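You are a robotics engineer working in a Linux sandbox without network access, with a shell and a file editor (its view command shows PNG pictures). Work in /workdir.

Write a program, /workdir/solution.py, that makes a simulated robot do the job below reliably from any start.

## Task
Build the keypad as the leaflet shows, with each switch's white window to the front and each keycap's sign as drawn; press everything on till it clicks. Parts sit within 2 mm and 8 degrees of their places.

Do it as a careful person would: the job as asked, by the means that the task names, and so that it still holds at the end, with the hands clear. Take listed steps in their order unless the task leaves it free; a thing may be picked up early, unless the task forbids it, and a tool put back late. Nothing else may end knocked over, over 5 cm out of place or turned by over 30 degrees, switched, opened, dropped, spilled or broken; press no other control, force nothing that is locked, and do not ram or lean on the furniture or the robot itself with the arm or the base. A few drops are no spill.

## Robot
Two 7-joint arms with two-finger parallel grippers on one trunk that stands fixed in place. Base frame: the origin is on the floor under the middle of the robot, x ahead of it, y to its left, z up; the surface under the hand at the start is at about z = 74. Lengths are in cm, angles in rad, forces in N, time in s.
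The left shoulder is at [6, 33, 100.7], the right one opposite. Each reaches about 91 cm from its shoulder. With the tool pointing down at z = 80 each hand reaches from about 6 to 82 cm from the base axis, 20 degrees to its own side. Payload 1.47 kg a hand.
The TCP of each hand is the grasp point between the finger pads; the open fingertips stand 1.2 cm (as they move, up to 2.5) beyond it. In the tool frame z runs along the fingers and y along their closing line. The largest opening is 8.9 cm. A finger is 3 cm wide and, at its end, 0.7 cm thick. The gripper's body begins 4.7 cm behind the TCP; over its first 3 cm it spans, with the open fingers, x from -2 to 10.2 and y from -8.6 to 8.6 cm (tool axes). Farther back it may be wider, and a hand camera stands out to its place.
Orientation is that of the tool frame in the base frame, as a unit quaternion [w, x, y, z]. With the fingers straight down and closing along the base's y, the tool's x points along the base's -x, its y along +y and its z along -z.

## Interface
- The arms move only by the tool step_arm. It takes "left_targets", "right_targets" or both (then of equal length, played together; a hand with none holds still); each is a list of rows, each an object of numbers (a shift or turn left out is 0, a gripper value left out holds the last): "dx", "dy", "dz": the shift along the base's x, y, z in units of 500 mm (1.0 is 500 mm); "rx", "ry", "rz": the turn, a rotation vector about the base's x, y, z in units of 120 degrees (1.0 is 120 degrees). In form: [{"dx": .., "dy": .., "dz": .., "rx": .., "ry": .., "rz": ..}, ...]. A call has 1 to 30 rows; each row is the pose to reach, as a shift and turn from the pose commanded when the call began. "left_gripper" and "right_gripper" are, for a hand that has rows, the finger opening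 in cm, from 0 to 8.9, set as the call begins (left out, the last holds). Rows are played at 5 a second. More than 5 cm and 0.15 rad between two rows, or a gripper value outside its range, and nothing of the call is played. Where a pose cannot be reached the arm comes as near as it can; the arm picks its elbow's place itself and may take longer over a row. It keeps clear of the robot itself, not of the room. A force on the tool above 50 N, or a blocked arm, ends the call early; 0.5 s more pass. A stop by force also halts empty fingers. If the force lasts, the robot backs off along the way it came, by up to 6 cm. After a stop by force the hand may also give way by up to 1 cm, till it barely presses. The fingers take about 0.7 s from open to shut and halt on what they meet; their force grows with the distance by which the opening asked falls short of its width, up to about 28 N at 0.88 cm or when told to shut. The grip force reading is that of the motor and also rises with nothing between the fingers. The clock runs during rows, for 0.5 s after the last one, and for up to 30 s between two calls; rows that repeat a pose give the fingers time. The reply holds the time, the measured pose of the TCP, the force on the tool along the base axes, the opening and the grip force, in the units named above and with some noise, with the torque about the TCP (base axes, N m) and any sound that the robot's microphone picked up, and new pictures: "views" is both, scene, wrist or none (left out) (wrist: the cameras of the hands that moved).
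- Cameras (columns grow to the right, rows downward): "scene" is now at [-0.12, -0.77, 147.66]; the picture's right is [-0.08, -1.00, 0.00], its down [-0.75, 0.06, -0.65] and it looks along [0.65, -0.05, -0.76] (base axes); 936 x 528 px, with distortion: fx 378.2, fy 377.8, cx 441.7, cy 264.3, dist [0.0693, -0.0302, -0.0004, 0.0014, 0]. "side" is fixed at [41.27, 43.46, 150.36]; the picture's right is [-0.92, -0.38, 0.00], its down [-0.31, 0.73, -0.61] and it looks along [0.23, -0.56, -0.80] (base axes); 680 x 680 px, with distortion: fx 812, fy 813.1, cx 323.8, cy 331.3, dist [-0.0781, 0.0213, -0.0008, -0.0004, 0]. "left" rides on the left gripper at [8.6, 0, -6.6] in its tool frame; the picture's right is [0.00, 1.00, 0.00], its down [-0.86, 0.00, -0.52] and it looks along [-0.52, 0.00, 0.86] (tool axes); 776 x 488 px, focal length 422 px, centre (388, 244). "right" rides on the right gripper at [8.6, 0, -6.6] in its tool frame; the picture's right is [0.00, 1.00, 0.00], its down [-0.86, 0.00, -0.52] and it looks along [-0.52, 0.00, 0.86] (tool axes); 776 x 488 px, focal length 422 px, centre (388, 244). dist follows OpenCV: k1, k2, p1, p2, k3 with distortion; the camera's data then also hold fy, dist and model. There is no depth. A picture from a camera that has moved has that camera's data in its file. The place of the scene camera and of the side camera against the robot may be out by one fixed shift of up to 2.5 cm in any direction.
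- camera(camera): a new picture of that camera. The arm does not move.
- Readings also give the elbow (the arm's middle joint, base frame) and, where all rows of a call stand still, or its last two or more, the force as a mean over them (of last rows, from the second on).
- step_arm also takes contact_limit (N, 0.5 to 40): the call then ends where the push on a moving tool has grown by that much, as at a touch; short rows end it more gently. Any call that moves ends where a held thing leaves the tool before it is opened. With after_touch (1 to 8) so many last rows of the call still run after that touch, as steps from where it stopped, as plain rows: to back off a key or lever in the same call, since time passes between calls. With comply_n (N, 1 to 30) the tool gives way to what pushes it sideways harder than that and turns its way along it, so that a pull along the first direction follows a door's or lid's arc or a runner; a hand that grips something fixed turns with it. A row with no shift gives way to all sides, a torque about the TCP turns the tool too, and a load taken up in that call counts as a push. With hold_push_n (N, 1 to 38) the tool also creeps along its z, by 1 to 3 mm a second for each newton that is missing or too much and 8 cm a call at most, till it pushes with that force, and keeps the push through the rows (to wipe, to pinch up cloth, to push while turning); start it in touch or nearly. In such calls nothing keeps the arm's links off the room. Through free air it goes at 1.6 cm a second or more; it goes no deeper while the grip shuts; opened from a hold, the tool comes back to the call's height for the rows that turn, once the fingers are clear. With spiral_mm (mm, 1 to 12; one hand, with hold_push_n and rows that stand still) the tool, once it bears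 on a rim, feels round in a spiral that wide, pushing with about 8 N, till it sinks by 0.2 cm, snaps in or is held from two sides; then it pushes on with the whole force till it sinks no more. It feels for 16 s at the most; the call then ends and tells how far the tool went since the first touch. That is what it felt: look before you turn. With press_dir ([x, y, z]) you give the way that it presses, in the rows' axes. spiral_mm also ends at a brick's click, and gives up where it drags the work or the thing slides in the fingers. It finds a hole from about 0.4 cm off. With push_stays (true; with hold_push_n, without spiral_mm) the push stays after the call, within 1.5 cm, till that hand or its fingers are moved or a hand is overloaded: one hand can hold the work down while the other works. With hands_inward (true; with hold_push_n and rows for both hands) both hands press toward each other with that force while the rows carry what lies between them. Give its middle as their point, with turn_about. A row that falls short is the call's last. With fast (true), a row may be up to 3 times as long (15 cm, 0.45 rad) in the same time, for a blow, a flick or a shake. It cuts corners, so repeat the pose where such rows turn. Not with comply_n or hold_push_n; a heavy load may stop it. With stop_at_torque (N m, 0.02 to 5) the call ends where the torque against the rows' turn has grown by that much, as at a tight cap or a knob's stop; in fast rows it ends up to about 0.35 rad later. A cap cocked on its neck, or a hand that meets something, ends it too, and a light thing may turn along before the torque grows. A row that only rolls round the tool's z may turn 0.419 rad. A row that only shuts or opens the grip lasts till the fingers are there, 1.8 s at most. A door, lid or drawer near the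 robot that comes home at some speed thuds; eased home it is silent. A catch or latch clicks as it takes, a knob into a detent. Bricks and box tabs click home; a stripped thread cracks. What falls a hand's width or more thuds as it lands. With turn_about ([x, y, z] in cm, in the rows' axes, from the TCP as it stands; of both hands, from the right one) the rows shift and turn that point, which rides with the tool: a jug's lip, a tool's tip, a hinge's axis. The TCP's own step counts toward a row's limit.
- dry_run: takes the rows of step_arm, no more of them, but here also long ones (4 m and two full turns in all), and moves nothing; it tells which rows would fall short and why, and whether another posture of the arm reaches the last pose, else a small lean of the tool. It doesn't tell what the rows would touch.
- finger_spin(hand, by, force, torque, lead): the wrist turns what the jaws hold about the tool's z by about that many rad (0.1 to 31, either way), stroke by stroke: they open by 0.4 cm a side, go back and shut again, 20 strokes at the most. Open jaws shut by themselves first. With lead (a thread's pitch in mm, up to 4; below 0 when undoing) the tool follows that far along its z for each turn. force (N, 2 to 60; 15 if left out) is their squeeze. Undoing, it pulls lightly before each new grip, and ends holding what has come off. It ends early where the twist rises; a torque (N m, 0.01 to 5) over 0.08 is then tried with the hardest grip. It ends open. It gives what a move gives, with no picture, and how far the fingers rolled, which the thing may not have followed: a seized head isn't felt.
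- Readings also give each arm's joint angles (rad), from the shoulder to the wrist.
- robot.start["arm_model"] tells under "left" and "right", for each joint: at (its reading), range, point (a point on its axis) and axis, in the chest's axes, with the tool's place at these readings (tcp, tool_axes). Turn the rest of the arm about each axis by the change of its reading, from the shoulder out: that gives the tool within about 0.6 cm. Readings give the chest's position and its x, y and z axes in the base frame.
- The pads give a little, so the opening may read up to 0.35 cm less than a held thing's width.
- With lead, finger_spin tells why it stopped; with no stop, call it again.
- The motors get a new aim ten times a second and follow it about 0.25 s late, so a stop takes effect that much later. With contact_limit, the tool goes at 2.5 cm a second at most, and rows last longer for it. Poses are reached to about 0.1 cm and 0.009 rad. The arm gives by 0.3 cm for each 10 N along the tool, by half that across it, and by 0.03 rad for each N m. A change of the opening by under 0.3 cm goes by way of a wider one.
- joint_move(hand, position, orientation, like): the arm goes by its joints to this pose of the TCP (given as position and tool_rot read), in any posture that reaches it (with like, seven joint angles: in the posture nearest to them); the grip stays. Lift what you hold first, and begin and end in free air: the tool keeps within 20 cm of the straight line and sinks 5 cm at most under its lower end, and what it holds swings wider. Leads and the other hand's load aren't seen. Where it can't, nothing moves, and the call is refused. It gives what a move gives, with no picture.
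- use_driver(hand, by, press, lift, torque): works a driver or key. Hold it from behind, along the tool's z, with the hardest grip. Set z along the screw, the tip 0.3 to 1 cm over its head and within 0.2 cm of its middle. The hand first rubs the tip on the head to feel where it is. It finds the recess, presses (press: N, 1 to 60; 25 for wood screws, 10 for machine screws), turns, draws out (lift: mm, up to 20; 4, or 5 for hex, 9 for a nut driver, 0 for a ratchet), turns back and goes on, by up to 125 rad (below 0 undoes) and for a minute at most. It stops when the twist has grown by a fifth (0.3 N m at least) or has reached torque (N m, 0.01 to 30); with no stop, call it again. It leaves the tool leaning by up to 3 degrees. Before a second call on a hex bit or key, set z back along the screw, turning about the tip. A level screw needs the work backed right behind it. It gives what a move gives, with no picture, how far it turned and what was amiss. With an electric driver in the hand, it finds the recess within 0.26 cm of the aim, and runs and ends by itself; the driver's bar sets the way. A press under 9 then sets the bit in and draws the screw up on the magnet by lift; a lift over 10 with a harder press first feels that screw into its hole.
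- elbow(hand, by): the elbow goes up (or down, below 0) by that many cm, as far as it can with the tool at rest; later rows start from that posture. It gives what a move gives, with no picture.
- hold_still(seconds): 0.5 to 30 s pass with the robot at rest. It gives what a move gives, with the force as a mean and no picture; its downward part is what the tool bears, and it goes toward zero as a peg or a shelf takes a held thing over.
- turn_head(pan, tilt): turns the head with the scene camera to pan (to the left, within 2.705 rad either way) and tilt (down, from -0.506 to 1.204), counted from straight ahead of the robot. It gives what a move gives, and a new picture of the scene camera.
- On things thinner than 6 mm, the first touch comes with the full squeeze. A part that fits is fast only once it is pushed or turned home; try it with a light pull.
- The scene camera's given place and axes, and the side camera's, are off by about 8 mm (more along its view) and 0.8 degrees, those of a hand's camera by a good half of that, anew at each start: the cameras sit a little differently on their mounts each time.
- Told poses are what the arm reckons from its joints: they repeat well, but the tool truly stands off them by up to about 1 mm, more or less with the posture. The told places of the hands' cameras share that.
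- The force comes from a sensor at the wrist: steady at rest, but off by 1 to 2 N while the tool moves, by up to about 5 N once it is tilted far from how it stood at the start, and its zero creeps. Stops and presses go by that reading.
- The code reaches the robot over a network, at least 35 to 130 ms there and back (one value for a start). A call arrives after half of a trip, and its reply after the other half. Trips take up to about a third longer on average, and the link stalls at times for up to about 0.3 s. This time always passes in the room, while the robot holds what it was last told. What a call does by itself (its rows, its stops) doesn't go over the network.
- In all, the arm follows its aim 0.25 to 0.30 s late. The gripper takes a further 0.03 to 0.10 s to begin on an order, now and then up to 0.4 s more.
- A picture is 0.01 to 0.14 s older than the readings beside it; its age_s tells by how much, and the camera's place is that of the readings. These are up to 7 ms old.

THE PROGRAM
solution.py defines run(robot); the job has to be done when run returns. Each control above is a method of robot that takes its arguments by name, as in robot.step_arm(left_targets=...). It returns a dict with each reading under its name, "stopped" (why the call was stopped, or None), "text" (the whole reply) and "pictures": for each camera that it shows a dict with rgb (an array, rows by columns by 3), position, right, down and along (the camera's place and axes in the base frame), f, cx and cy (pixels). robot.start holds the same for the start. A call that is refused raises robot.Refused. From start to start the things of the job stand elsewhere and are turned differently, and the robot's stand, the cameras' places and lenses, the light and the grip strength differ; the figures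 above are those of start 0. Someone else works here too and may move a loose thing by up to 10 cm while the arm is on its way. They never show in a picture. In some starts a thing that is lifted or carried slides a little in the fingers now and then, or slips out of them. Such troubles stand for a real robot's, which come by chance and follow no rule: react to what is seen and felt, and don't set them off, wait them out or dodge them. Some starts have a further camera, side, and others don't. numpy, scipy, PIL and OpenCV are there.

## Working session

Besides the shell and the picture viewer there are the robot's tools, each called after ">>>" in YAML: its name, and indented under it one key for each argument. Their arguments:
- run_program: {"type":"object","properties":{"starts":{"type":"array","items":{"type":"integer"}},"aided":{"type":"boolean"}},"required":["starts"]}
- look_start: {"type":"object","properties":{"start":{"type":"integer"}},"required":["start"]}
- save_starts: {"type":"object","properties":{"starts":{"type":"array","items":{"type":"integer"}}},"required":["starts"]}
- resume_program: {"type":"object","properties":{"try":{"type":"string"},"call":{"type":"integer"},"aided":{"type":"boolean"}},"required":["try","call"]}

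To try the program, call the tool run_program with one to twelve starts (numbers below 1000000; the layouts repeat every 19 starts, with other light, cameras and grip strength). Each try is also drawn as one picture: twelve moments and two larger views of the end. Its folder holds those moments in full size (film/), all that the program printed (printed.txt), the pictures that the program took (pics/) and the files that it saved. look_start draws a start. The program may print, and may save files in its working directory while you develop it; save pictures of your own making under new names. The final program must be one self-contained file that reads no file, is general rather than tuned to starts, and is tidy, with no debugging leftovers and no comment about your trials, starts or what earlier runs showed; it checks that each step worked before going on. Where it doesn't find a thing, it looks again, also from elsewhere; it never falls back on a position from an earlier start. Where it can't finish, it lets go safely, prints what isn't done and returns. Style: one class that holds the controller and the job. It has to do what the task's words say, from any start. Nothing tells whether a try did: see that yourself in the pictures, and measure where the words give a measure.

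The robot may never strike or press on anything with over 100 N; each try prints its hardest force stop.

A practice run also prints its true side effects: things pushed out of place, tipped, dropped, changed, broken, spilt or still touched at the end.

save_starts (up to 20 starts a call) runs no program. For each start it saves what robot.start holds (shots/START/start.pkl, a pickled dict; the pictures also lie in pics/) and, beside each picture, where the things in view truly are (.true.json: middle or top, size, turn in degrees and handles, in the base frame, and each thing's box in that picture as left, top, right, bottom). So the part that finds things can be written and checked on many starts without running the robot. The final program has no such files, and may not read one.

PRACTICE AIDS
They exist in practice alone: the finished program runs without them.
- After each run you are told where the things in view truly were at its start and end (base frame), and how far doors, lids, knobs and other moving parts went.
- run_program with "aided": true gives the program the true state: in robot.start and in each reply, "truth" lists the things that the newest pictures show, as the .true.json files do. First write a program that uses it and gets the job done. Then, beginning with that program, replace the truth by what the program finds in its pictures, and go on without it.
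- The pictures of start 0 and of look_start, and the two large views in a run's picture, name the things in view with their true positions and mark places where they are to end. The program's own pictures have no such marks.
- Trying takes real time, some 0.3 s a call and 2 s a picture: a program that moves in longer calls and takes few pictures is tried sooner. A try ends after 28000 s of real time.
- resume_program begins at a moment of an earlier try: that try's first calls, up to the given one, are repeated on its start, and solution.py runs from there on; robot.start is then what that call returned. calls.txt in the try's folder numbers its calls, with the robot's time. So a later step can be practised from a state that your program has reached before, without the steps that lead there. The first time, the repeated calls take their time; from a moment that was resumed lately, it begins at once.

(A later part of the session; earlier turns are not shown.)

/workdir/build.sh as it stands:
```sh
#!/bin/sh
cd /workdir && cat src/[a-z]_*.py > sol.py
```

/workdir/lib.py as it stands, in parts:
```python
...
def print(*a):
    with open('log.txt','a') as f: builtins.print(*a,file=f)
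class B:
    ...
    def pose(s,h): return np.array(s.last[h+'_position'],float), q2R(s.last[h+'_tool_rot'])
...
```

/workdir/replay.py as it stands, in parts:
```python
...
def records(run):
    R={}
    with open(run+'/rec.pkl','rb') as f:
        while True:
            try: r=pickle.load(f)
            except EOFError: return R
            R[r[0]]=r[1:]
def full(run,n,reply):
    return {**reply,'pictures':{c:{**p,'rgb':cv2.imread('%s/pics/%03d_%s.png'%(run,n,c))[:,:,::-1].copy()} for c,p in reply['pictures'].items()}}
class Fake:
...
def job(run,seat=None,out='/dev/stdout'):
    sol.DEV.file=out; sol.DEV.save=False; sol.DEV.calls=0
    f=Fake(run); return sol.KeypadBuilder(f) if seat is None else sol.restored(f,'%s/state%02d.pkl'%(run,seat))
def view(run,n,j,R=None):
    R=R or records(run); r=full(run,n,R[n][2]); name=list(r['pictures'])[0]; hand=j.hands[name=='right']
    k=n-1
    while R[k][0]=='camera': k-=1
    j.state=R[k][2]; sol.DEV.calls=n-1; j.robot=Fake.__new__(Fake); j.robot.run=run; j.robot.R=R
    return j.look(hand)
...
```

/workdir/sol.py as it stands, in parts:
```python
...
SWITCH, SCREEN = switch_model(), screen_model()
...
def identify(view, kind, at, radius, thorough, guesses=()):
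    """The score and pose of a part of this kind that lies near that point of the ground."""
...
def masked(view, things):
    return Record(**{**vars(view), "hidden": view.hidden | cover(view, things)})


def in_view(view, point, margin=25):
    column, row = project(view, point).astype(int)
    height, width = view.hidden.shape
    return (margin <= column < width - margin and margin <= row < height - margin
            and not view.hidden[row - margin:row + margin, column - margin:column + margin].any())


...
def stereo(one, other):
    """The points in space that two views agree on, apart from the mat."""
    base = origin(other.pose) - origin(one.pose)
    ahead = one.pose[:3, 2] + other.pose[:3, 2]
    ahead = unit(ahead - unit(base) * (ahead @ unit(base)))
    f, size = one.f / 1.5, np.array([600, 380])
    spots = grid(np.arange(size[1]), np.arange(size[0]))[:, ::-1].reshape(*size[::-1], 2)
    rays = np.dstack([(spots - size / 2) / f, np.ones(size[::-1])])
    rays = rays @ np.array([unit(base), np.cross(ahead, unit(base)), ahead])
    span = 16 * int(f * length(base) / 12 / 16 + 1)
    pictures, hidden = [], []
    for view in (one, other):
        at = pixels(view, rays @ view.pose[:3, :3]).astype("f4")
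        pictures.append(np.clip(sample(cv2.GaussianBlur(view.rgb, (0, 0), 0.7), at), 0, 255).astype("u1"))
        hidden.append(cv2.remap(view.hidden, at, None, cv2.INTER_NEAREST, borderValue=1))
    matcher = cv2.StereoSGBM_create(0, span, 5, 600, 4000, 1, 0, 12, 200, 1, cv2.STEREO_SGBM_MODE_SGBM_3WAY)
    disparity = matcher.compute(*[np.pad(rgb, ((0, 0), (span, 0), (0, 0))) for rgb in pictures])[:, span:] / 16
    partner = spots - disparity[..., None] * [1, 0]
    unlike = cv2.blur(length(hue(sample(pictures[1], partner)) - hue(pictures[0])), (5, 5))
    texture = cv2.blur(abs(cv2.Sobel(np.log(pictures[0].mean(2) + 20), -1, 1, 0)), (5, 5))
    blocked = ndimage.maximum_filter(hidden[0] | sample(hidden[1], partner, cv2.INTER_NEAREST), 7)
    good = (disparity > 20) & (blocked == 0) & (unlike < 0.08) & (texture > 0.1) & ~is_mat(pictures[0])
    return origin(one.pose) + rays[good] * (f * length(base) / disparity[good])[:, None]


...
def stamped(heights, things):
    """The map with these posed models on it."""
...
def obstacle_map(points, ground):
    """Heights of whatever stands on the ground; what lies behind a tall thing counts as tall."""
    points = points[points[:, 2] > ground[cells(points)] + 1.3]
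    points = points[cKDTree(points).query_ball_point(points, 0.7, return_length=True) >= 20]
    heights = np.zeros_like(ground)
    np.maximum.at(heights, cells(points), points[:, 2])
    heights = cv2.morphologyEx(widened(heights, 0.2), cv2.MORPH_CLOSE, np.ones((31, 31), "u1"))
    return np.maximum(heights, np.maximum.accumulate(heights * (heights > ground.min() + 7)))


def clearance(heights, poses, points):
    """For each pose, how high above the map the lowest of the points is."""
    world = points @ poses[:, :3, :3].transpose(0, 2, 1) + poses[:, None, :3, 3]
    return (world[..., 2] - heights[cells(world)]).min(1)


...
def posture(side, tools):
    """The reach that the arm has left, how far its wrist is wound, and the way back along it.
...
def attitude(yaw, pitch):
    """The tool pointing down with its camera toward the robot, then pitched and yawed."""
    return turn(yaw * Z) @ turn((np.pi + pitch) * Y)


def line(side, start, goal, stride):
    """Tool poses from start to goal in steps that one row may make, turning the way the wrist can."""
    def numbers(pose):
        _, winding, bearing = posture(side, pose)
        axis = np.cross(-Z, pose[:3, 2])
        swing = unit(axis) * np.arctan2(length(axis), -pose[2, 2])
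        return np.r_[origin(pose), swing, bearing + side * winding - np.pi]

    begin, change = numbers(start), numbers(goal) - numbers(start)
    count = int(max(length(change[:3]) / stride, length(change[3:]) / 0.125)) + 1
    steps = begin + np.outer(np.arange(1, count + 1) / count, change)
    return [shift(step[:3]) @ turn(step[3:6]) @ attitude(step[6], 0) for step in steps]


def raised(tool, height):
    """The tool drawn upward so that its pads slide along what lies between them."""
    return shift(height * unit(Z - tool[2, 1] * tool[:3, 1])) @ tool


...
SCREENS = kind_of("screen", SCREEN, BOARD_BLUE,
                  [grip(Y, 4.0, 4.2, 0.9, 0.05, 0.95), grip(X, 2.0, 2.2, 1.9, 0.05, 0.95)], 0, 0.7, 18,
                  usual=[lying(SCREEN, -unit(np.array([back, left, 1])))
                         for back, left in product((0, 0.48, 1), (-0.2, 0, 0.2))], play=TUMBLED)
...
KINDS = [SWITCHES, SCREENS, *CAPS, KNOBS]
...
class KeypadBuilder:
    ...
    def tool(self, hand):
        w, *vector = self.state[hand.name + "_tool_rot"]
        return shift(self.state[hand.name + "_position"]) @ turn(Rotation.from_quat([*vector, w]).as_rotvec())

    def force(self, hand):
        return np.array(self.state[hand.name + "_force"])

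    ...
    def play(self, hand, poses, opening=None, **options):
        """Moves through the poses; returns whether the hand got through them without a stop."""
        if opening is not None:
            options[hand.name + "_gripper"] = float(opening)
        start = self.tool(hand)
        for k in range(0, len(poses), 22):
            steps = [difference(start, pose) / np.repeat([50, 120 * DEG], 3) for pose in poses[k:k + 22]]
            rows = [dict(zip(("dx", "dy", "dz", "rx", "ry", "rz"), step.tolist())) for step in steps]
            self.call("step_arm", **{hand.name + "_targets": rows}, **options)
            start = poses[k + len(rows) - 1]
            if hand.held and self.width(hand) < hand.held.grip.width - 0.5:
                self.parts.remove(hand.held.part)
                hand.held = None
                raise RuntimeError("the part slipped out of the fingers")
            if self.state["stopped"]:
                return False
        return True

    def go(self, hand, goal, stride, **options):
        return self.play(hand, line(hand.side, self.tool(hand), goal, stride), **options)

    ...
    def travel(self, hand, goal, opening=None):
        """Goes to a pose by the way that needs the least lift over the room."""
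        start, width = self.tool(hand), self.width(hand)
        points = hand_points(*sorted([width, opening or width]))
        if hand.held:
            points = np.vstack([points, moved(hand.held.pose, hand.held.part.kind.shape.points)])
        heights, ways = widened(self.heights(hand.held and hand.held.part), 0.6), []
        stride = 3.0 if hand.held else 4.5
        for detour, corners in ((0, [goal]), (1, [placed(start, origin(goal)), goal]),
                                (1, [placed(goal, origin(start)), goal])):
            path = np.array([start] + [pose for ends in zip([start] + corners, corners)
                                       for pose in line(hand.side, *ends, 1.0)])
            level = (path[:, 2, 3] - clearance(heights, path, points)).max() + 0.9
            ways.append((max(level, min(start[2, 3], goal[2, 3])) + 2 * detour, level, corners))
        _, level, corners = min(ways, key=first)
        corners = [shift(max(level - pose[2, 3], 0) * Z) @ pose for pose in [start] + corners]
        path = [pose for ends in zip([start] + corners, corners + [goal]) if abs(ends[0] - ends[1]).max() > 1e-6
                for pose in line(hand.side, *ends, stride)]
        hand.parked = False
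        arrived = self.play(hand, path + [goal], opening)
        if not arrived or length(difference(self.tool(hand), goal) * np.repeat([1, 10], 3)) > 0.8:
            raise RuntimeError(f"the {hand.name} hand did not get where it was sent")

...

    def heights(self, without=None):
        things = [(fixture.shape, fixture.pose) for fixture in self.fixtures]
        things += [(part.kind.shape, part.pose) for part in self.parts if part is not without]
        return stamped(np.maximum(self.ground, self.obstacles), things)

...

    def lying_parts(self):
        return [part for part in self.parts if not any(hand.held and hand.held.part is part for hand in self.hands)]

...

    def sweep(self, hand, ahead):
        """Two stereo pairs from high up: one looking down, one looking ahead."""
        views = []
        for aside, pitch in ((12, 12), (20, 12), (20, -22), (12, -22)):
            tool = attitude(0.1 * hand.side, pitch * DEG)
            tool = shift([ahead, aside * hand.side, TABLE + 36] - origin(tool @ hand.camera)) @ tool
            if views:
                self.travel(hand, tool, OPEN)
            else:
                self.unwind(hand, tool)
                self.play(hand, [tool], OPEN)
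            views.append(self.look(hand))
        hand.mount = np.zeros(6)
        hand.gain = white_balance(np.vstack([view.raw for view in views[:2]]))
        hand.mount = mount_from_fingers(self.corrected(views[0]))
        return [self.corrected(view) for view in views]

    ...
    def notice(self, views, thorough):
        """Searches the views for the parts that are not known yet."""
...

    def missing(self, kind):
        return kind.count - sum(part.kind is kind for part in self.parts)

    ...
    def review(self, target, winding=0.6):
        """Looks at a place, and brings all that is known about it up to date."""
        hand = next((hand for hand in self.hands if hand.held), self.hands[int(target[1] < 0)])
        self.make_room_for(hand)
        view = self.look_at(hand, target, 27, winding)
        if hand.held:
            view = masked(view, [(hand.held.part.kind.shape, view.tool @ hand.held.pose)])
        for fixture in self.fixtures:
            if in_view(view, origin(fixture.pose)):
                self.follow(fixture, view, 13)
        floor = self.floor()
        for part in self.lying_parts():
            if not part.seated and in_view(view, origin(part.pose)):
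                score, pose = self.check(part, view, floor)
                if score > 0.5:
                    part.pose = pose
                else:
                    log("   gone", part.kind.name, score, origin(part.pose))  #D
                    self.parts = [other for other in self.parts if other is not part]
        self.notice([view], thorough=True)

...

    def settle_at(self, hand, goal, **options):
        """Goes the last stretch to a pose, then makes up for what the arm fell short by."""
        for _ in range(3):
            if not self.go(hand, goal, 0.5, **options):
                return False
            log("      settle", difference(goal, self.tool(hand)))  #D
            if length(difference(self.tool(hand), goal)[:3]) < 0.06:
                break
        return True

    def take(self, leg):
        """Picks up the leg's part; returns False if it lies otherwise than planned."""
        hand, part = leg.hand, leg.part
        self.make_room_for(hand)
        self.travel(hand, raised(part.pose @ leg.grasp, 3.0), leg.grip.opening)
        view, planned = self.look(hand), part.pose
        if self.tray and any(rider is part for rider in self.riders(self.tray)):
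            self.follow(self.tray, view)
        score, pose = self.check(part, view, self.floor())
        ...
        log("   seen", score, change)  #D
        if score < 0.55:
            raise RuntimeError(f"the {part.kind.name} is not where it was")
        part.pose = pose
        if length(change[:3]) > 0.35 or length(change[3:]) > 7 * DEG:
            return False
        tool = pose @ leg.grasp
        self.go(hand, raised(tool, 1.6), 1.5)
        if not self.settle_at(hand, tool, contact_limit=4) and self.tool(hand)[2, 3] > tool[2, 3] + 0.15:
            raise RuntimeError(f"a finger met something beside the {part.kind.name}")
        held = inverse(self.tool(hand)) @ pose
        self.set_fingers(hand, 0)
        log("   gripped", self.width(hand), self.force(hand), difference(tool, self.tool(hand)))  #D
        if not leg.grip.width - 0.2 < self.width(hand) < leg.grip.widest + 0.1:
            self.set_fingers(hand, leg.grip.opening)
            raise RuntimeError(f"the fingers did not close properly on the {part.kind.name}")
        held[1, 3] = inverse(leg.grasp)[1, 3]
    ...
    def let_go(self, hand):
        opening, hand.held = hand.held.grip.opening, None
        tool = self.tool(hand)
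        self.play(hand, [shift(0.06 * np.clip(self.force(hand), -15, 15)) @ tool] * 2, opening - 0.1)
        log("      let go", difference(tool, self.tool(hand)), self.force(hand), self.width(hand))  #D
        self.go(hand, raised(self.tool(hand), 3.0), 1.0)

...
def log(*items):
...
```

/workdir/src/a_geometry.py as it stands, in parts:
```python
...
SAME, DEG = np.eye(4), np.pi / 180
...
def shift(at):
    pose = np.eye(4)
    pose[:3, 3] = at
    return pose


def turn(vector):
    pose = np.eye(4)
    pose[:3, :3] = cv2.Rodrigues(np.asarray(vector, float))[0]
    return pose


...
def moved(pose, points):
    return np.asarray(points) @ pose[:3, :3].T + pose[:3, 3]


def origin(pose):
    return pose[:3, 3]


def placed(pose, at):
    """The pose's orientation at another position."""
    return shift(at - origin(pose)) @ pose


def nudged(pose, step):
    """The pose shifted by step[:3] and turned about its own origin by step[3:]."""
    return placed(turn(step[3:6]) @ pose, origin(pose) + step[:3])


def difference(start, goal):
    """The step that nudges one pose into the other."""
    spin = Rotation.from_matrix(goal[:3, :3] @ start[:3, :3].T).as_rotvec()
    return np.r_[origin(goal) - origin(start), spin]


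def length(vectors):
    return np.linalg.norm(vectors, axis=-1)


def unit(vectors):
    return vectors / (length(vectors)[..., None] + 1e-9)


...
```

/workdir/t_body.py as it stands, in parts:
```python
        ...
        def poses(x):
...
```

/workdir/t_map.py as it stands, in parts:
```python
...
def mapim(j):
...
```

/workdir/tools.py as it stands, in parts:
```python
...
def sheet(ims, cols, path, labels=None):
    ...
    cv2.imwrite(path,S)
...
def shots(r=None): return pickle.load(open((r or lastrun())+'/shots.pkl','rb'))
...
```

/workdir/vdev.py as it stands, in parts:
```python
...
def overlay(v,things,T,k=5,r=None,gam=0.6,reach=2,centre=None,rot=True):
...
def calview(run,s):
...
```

View /workdir/v/a.png

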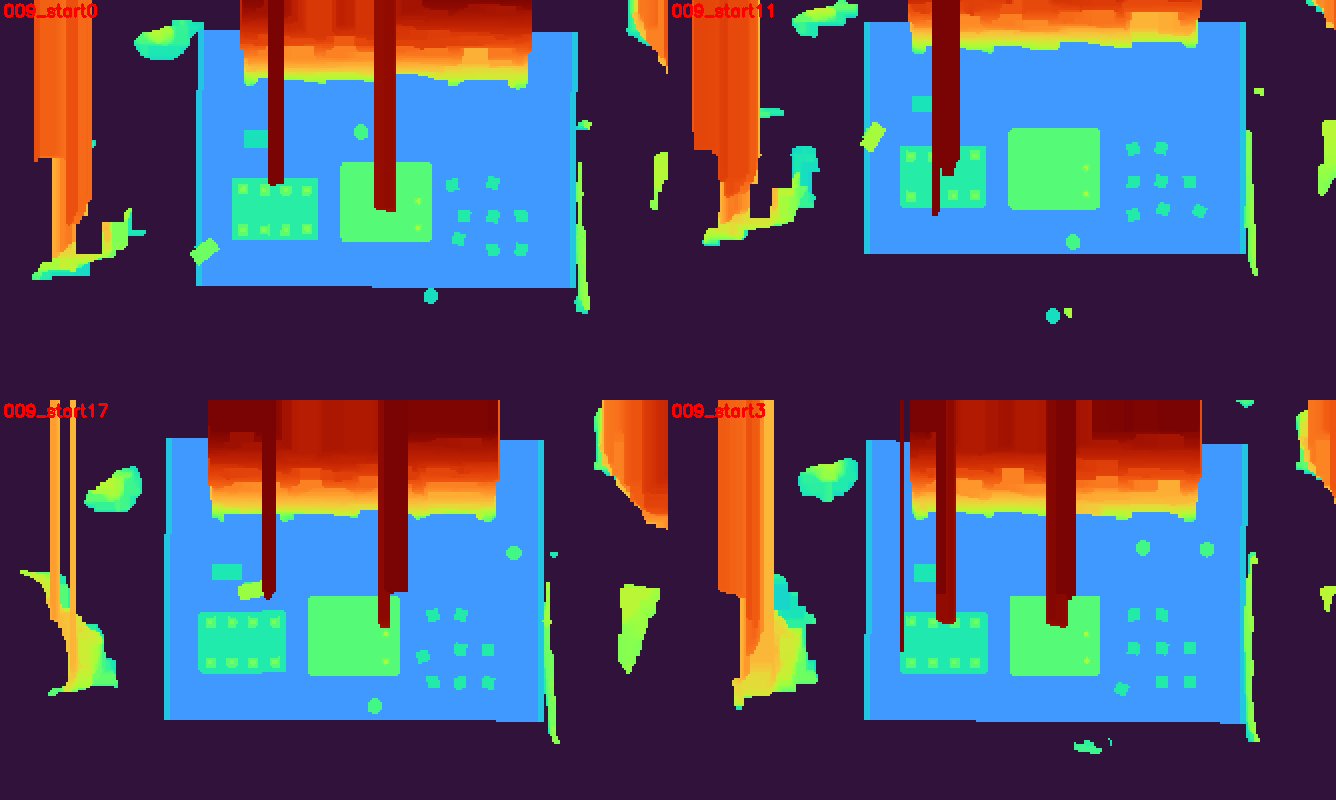

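```bash
cd /workdir && python3 - <<'E'
def sub(p,*pairs):
    s=open(p).read()
    for a,b in zip(pairs[::2],pairs[1::2]):
        assert s.count(a)==1,(p,s.count(a),a); s=s.replace(a,b)
    open(p,'w').write(s)
open('ed.py','w').write('''def sub(p,*pairs):
    p='/workdir/src/'+[f for f in __import__('os').listdir('/workdir/src') if f.startswith(p)][0]
    s=open(p).read()
    for a,b in zip(pairs[::2],pairs[1::2]):
        assert s.count(a)==1,(p,s.count(a),a); s=s.replace(a,b)
    open(p,'w').write(s)
def between(p,a,b,new):
    p='/workdir/src/'+[f for f in __import__('os').listdir('/workdir/src') if f.startswith(p)][0]
    s=open(p).read(); assert s.count(a)==1,(a,s.count(a)); i=s.index(a); k=s.index(b,i+1)
    open(p,'w').write(s[:i]+new+s[k:])
''')
E
python3 - <<'E'
import sys; sys.path.insert(0,'/workdir')
from ed import *
sub('d',"span = 16 * int(f * length(base) / 12 / 16 + 1)","span = 16 * int(f * length(base) / 20 / 16 + 1)")
sub('e','''>= 20]
''','''>= 20]
    voxels = tuple(((points - points.min(0, initial=1e3)) / 1.2).astype(int).T)
    filled = np.zeros([1 + axis.max(initial=0) for axis in voxels], bool)
    filled[voxels] = True
    cluster = ndimage.label(filled, np.ones((3, 3, 3)))[0][voxels]
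    points = points[np.isin(cluster, cluster[points[:, 2] < ground.min() + 12])]
''','"""Heights of whatever stands on the ground; what lies behind a tall thing counts as tall."""','"""Heights of the clusters that stand on the ground; what is behind a tall one counts as tall."""')
sub('f','''        start = self.tool(hand)
        for k in range(0, len(poses), 22):
            steps''','''        for k in range(0, len(poses), 22):
            start = self.tool(hand)
            steps''','''            start = poses[k + len(rows) - 1]
''','','''            if self.state["stopped"]:
''','''            if self.state["stopped"] or "out of reach" in self.state["text"]:
''')
between('f','        for detour, corners in','        hand.parked = False','''        aside = (origin(start) + origin(goal)) / 2 - 9 * X
        for detour, vias in ((0, []), (2, [placed(start, origin(goal))]), (2, [placed(goal, origin(start))]),
                             (4, [placed(start, aside), placed(goal, aside)])):
            path = np.array([start, *route(hand.side, [start, *vias, goal], 1.0)])
            level = max((path[:, 2, 3] - clearance(heights, path, points)).max() + 0.9, path[:, 2, 3].min())
            corners = [shift(max(level - pose[2, 3], 0) * Z) @ pose for pose in (start, *vias, goal)]
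            path = route(hand.side, [start, *corners, goal], stride)
            ways.append((level + detour + 50 * max(0.3 - posture(hand.side, np.array(path))[0].min(), 0), path))
        path = min(ways, key=first)[1]
''')
between('e','def line(','def raised','''def route(side, corners, stride):
    """Tool poses along the corners in steps that a row may make, turning the way the wrist can."""
    def numbers(pose):
        _, winding, bearing = posture(side, pose)
        axis = np.cross(-Z, pose[:3, 2])
        swing = unit(axis) * np.arctan2(length(axis), -pose[2, 2])
        return np.r_[origin(pose), swing, bearing + side * winding - np.pi]

    steps = [numbers(corners[0])]
    for corner in corners[1:]:
        change = numbers(corner) - steps[-1]
        count = np.ceil(max(length(change[:3]) / stride, length(change[3:]) / 0.125) - 1e-3)
        steps += list(steps[-1] + np.outer(np.arange(1, count + 1) / max(count, 1), change))
    return [shift(step[:3]) @ turn(step[3:6]) @ attitude(step[6], 0) for step in steps[1:] or steps]


''')
sub('f',"line(hand.side, self.tool(hand), goal, stride)","route(hand.side, [self.tool(hand), goal], stride)")
between('f','        things = [(fixture.shape, fixture.pose) for fixture in self.fixtures]\n        points = [stereo','    def sweep','''        self.map_obstacles(views[:8])
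        self.notice(downward, thorough=False)
        self.notice(views, thorough=True)
        self.map_obstacles(views[:8])

    def map_obstacles(self, views):
        """Maps from stereo pairs whatever is not part of the kit."""
        views = [masked(view, self.things(self.parts)) for view in views]
        self.obstacles = obstacle_map(np.vstack(list(map(stereo, views[::2], views[1::2]))), self.floor())

''')
between('f','    def heights(','    def lying_parts','''    def things(self, parts):
        """The posed models of the fixtures and these parts."""
        return ([(fixture.shape, fixture.pose) for fixture in self.fixtures]
                + [(part.kind.shape, part.pose) for part in parts])

    def heights(self, without=None):
        others = [part for part in self.parts if part is not without]
        return stamped(np.maximum(self.ground, self.obstacles), self.things(others))

    def floor(self):
        """The heights of everything that a part may lie on."""
        return stamped(self.ground, self.things([]))

''')
sub('f',"((12, 12), (20, 12), (20, -22), (12, -22))","((12, 12), (19, 12), (17, -22), (11, -22))")
between('f','    def settle_at','    def take','''    def settle_at(self, hand, goal):
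        """Feels its way down to a pose and makes up for what the arm fell short by."""
        self.go(hand, goal, 0.5, contact_limit=4)
        for _ in range(2):
            off = difference(self.tool(hand), goal)
            log("      settle", -off)  #D
            if self.state["stopped"] or abs(off[:3]).max() < 0.08:
                break
            self.play(hand, [nudged(self.tool(hand), 0.7 * off)], contact_limit=4)
        return self.tool(hand)[2, 3] < goal[2, 3] + 0.18

''')
sub('f',"if not self.settle_at(hand, tool, contact_limit=4) and self.tool(hand)[2, 3] > tool[2, 3] + 0.15:","if not self.settle_at(hand, tool):",
"shift(0.06 * np.clip(self.force(hand), -15, 15)) @ tool] * 2","shift(0.06 * np.clip(self.force(hand), -15, 15) + 0.2 * Z) @ tool] * 2",
'''self.parts.remove(hand.held.part)''','''self.forget(hand.held.part)''',
'''self.parts = [other for other in self.parts if other is not part]''','self.forget(part)',
'''    def missing(self''','''    def forget(self, part):
        self.parts = [other for other in self.parts if other is not part]

    def missing(self''')
E
./build.sh; cat > t_surv.py <<'E'
import sys,cProfile,pstats; from replay import *; from sol import *; from t_map import *
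ims=[]
for r in sys.argv[1:]:
    j=job(r,out='/tmp/l.txt'); open('/tmp/l.txt','w').close()
    pr=cProfile.Profile(); pr.runcall(j.survey); print(r,[(k.name,j.missing(k)) for k in KINDS if j.missing(k)],[l for l in open('/tmp/l.txt') if 'screen' in l or 'knob' in l]); ims.append(mapim(j)[::3,::3].repeat(2,0).repeat(2,1))
sheet(ims,2 if len(ims)<5 else 3,'v/a.png')
pstats.Stats(pr).sort_stats('cumtime').print_stats(22)
E
python3 t_surv.py runs/009_start{0,11,17,3} | cut -c1-250
```

```text
Traceback (most recent call last):
  File "/workdir/t_surv.py", line 5, in <module>
    pr=cProfile.Profile(); pr.runcall(j.survey); print(r,[(k.name,j.missing(k)) for k in KINDS if j.missing(k)],[l for l in open('/tmp/l.txt') if 'screen' in l or 'knob' in l]); ims.append(mapim(j)[::3,::3].repeat(2,0).repeat(2,1))
                           ~~~~~~~~~~^^^^^^^^^^
  File "/workdir/sol.py", line 1042, in survey
    views = [view for hand in self.hands for view in self.sweep(hand, ahead)]
                                                     ~~~~~~~~~~^^^^^^^^^^^^^
  File "/workdir/sol.py", line 1087, in sweep
    self.travel(hand, tool, OPEN)
    ~~~~~~~~~~~^^^^^^^^^^^^^^^^^^
  File "/workdir/sol.py", line 944, in travel
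    raise RuntimeError(f"the {hand.name} hand did not get where it was sent")
RuntimeError: the left hand did not get where it was sent
```

View /workdir/v/a.png

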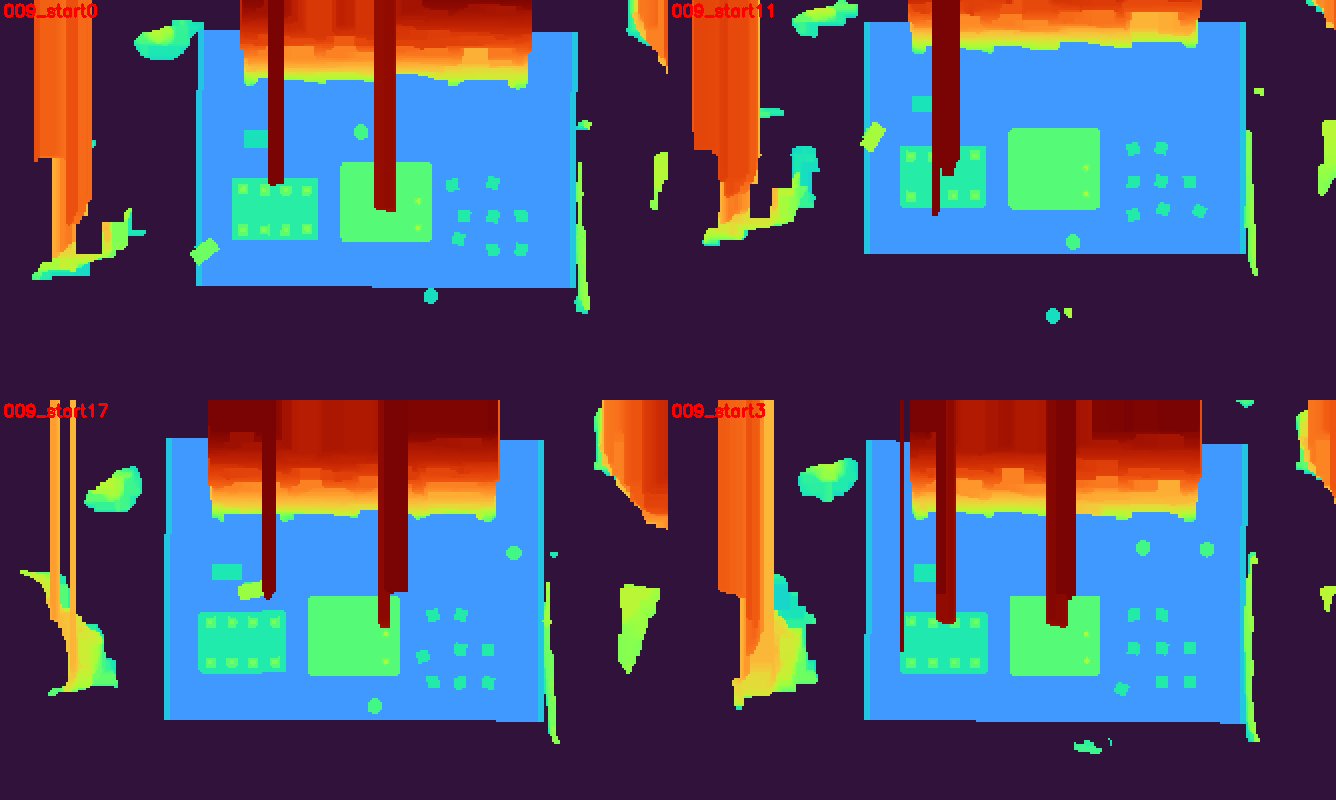

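```bash
cd /workdir && sed -i 's/^ims=\[\]$/ims=[]\n_t=KeypadBuilder.travel\ndef tr(*a):\n    with suppress(RuntimeError): _t(*a)\nKeypadBuilder.travel=tr/' t_surv.py && python3 t_surv.py runs/009_start{0,11,17,3} | cut -c1-250; wc -l sol.py
```

```text
1509 sol.py[ WARN:0@2.544] global loadsave.cpp:275 findDecoder imread_('runs/009_start0/pics/007_left.png'): can't open/read file: check file path/integrity
Traceback (most recent call last):
  File "/workdir/t_surv.py", line 9, in <module>
    pr=cProfile.Profile(); pr.runcall(j.survey); print(r,[(k.name,j.missing(k)) for k in KINDS if j.missing(k)],[l for l in open('/tmp/l.txt') if 'screen' in l or 'knob' in l]); ims.append(mapim(j)[::3,::3].repeat(2,0).repeat(2,1))
                           ~~~~~~~~~~^^^^^^^^^^
  File "/workdir/sol.py", line 1042, in survey
    views = [view for hand in self.hands for view in self.sweep(hand, ahead)]
                                                     ~~~~~~~~~~^^^^^^^^^^^^^
  File "/workdir/sol.py", line 1091, in sweep
    views.append(self.look(hand))
                 ~~~~~~~~~^^^^^^
  File "/workdir/sol.py", line 968, in look
    picture = self.robot.camera(camera=hand.name)["pictures"][hand.name]
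              ~~~~~~~~~~~~~~~~~^^^^^^^^^^^^^^^^^^
  File "/workdir/replay.py", line 21, in call
    return full(s.run,n,s.R[n][2])
  File "/workdir/replay.py", line 12, in full
    return {**reply,'pictures':{c:{**p,'rgb':cv2.imread('%s/pics/%03d_%s.png'%(run,n,c))[:,:,::-1].copy()} for c,p in reply['pictures'].items()}}
                                             ~~~~~~~~~~~~~~~~~~~~~~~~~~~~~~~~~~~~~~~~~~~^^^^^^^^^^
TypeError: 'NoneType' object is not subscriptable
```

View /workdir/v/a.png

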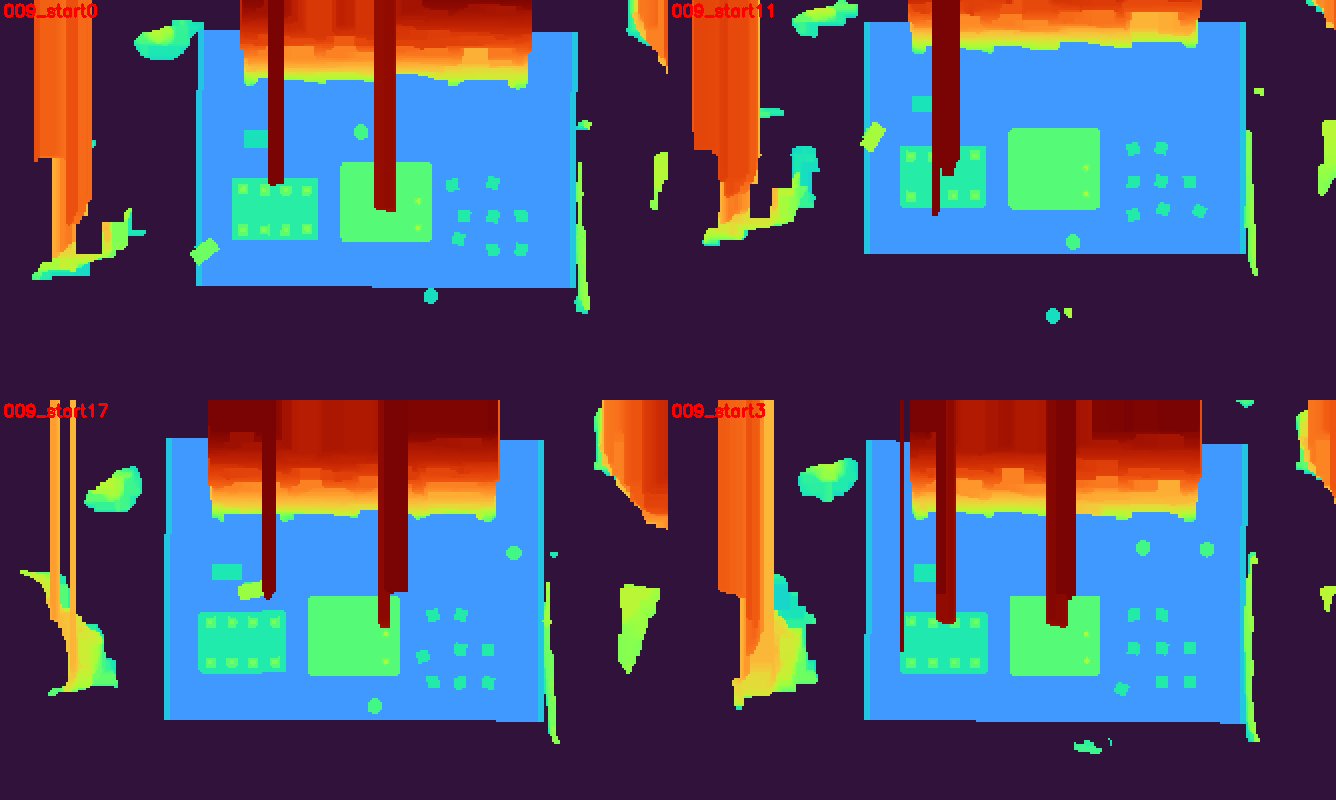

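```bash
cd /workdir && for s in 0 11 17 3; do ls runs/009_start$s/pics/*.png | wc -l; done; ls runs/009_start0/pics/*.png | xargs -n1 basename | head -50 | tr '\n' ' '; df -h . | tail -1; wc -l src/*; du -sh runs/009*
```

```text
133
26
19
19
000_left.png 000_right.png 000_scene.png 000_side.png 003_left.png 005_left.png 008_left.png 010_left.png 013_right.png 016_right.png 018_right.png 020_right.png 024_left.png 027_left.png 031_right.png 033_right.png 037_left.png 039_left.png 041_left.png 044_left.png 047_right.png 049_right.png 052_right.png 054_right.png 058_left.png 060_left.png 064_right.png 067_right.png 071_right.png 074_right.png 078_left.png 082_left.png 084_left.png 086_left.png 088_left.png 091_right.png 094_right.png 096_right.png 098_right.png 102_left.png 104_left.png 107_right.png 110_right.png 114_right.png 117_right.png 120_left.png 124_left.png 126_left.png 128_left.png 130_left.png /dev/vda        252G  2.4G   79G   3% /
  134 src/a_geometry.py
  121 src/b_parts.py
  163 src/c_vision.py
  241 src/d_finding.py
  190 src/e_planning.py
  582 src/f_robot.py
   78 src/z_dev.py
 1509 total
66M	runs/009_start0
17M	runs/009_start11
14M	runs/009_start17
13M	runs/009_start3xargs: basename: terminated by signal 13
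```

```bash
cd /workdir && head -12 runs/009_start0/calls.txt; wc -l runs/009_start0/calls.txt; python3 - <<'E'
s=open('replay.py').read()
s=s.replace('''def full(run,n,reply):
    return {**reply,'pictures':{c:{**p,'rgb':cv2.imread('%s/pics/%03d_%s.png'%(run,n,c))[:,:,::-1].copy()} for c,p in reply['pictures'].items()}}''','''import functools
@functools.cache
def names(run):
    files=sorted((int(os.path.basename(f).split('_')[0]),f) for f in glob.glob(run+'/pics/*.png')); first=[n for n,f in files if n==files[0][0] and len([1 for m,_ in files if m==n])>1]
    return dict(zip([n for n,r in records(run).items() if r[0]=='camera'],[f for n,f in files[len(first):]]))
def full(run,n,reply):
    return {**reply,'pictures':{c:{**p,'rgb':cv2.imread(names(run).get(n) or '%s/pics/000_%s.png'%(run,c))[:,:,::-1].copy()} for c,p in reply['pictures'].items()}}''')
open('replay.py','w').write(s)
E
python3 t_surv.py runs/009_start{0,11,17,3} | cut -c1-250
```

```text
1 1.7 s joint_move
2 2.5 s step_arm
3 2.6 s camera
4 3.8 s step_arm
5 3.9 s camera
6 5.7 s step_arm
7 5.8 s camera
8 7.0 s step_arm
9 7.1 s camera
10 9.7 s joint_move
11 10.5 s step_arm
12 10.6 s camera
307 runs/009_start0/calls.txt
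runs/009_start0 [] ['  28   36.6    noticed screen 0.69 [57.56 19.54 75.06 0.33 -0.50 0.61]\n', '  28   36.6    noticed knob 0.84 [75.05 -4.06 74.71 -0.000 0.001 0.000]\n', '  28   36.6    noticed knob 0.83 [50.62 -14.58 74.01 0.000 -0.000 0.000]\n']
runs/009_start11 [] ['  28   38.0    noticed screen 0.73 [74.59 19.56 75.77 0.48 -0.52 0.93]\n', '  28   38.0    noticed knob 0.82 [58.71 -10.72 74.64 0.000 -0.001 0.000]\n', '  28   38.0    noticed knob 0.80 [47.69 -7.71 73.95 0.001 0.000 -0.000]\n'
runs/009_start17 [] ['  28   37.5    noticed screen 0.63 [67.02 11.07 75.22 -0.035 -0.46 0.12]\n', '  28   37.5    noticed knob 0.87 [49.11 -6.16 74.70 0.001 -0.000 -0.000]\n', '  28   37.5    noticed knob 0.84 [72.05 -27.03 74.70 0.001 0.001 -0.000]
runs/009_start3 [] ['  28   35.8    noticed screen 0.80 [43.19 -13.00 75.01 -0.17 -1.55 -0.13]\n', '  28   35.8    noticed knob 0.82 [72.89 -21.25 74.66 0.000 0.000 -0.000]\n', '  28   35.8    noticed knob 0.80 [72.62 -30.79 74.66 0.000 0.000 -0.000]
         3180593 function calls (3180469 primitive calls) in 43.560 seconds

   Ordered by: cumulative time
   List reduced from 418 to 22 due to restriction <22>

   ncalls  tottime  percall  cumtime  percall filename:lineno(function)
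        1    0.001    0.001   43.560   43.560 /workdir/sol.py:1039(survey)
      179    0.015    0.000   33.352    0.186 /workdir/sol.py:487(recognise)
      179    0.503    0.003   28.604    0.160 /workdir/sol.py:456(search)
     8174    0.012    0.000   24.590    0.003 /workdir/sol.py:448(likeness_map)
     8174   24.525    0.003   24.525    0.003 {matchTemplate}
        2    0.063    0.031   18.986    9.493 /workdir/sol.py:1104(notice)
        3    0.000    0.000   18.570    6.190 /workdir/sol.py:1097(find_fixture)
2864/2740    0.005    0.000   18.569    0.007 {built-in method builtins.max}
       15    0.001    0.000   18.565    1.238 /workdir/sol.py:1100(<genexpr>)
      153    0.013    0.000   15.293    0.100 /workdir/sol.py:551(identify)
      304    0.326    0.001    7.518    0.025 /workdir/sol.py:380(align)
      284    0.004    0.000    4.573    0.016 /workdir/sol.py:409(fit)
      986    0.683    0.001    4.353    0.004 /workdir/sol.py:356(edge_targets)
      986    0.677    0.001    3.337    0.003 /workdir/sol.py:303(edge_profiles)
       44    0.469    0.011    2.999    0.068 /workdir/sol.py:517(blobs)
    26184    0.170    0.000    2.616    0.000 /workdir/sol.py:392(misses)
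     9841    0.577    0.000    2.141    0.000 /workdir/sol.py:284(paint)
        2    0.000    0.000    2.043    1.021 /workdir/sol.py:645(calibrate)
    70936    1.997    0.000    1.997    0.000 {method 'reduce' of 'numpy.ufunc' objects}
        2    0.001    0.000    1.971    0.985 /workdir/sol.py:1075(map_obstacles)
        8    0.149    0.019    1.282    0.160 /workdir/sol.py:602(stereo)
        2    0.000    0.000    1.256    0.628 /workdir/sol.py:1080(sweep)
```

View /workdir/v/a.png

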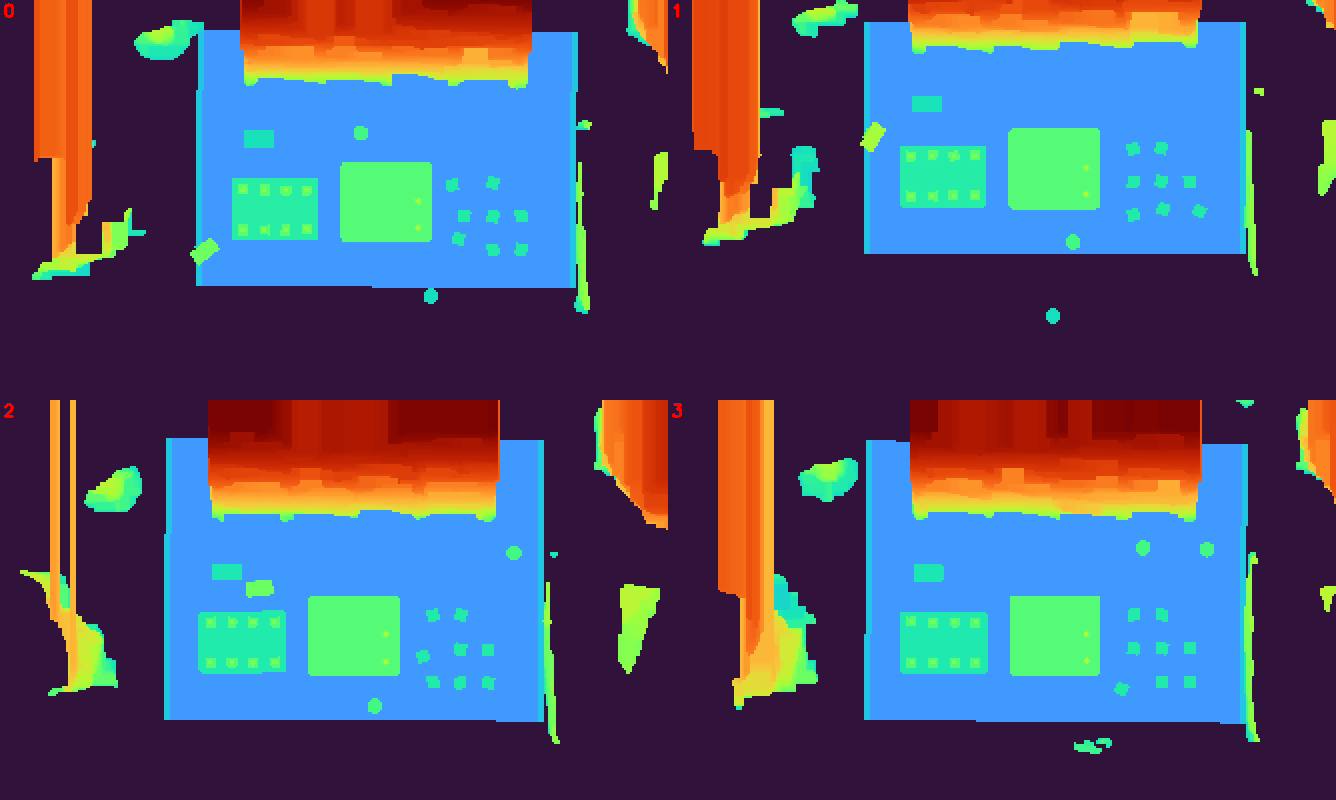

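```bash
cd /workdir && cat > t_scr.py <<'E'
from replay import *; from sol import *; from vdev import overlay,sheet,calview,shots
import glob,json
TR={}
for k in range(19):
    for f in glob.glob('shots/%d/pics/*.true.json'%k):
        d=json.load(open(f)); d=d if isinstance(d,list) else d.get('things',d)
        for t in d:
            if 'screen' in t['name']: TR[k]=t
ims=[];lab=[]
def test(v,n):
    t=TR[n%19]; c=np.array(t['centre'])
    if not in_view(v,c,12): return
    sc,P=identify(v,SCREENS,np.array([c[0]+.2,c[1]-.2,74.7 if c[2]>75.1 else 74]),.9,True)
    if P is None: return
    o=overlay(v,[(SCREEN,SAME)],P,k=3,r=38 if length(c-origin(v.pose))>27 else 55); ims.append(cv2.resize(o,(228,228))); lab.append('%d %d e%.1f'%(n,100*sc,length(moved(P,SCREEN.middle)-c)))
for run in sorted(glob.glob('runs/009_*')):
    j=job(run,0); R=records(run)
    for n in [n for n in R if R[n][0]=='camera' and n<=28]: test(view(run,n,j,R),int(run[14:]))
for run in sorted(glob.glob('runs/00[78]_*')):
    for s in shots(run)[:2]: test(calview(run[5:],s),int(run[14:]))
sheet(ims,7,'v/a.png',lab); print({k:(t['centre'],t['yaw']) for k,t in TR.items()})
E
python3 t_scr.py
```

```text
{0: ([57.3, 19.5, 75.7], -52.0), 1: ([70.4, 6.8, 75.3], 104.0), 2: ([55.1, 23.5, 75.5], 25.0), 3: ([43.0, -12.9, 75.0], -101.0), 4: ([50.5, 12.6, 75.3], 25.0), 5: ([75.4, 10.3, 75.3], -4.0), 6: ([54.8, 6.3, 75.3], -178.0), 7: ([52.8, 19.9, 75.3], 84.0), 8: ([68.4, -13.5, 75.3], 87.0), 9: ([73.1, -17.0, 75.3], 19.0), 10: ([67.9, 26.3, 75.0], -61.0), 11: ([74.8, 19.4, 75.6], -34.0), 12: ([63.9, 28.4, 75.4], 143.0), 13: ([73.6, 4.4, 75.3], 19.0), 14: ([45.6, -3.1, 74.8], -13.0), 15: ([48.1, 16.9, 75.3], 65.0), 16: ([76.1, 12.2, 75.3], -157.0), 17: ([66.9, 11.8, 75.3], -81.0), 18: ([70.4, -1.8, 75.3], -110.0)}
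```

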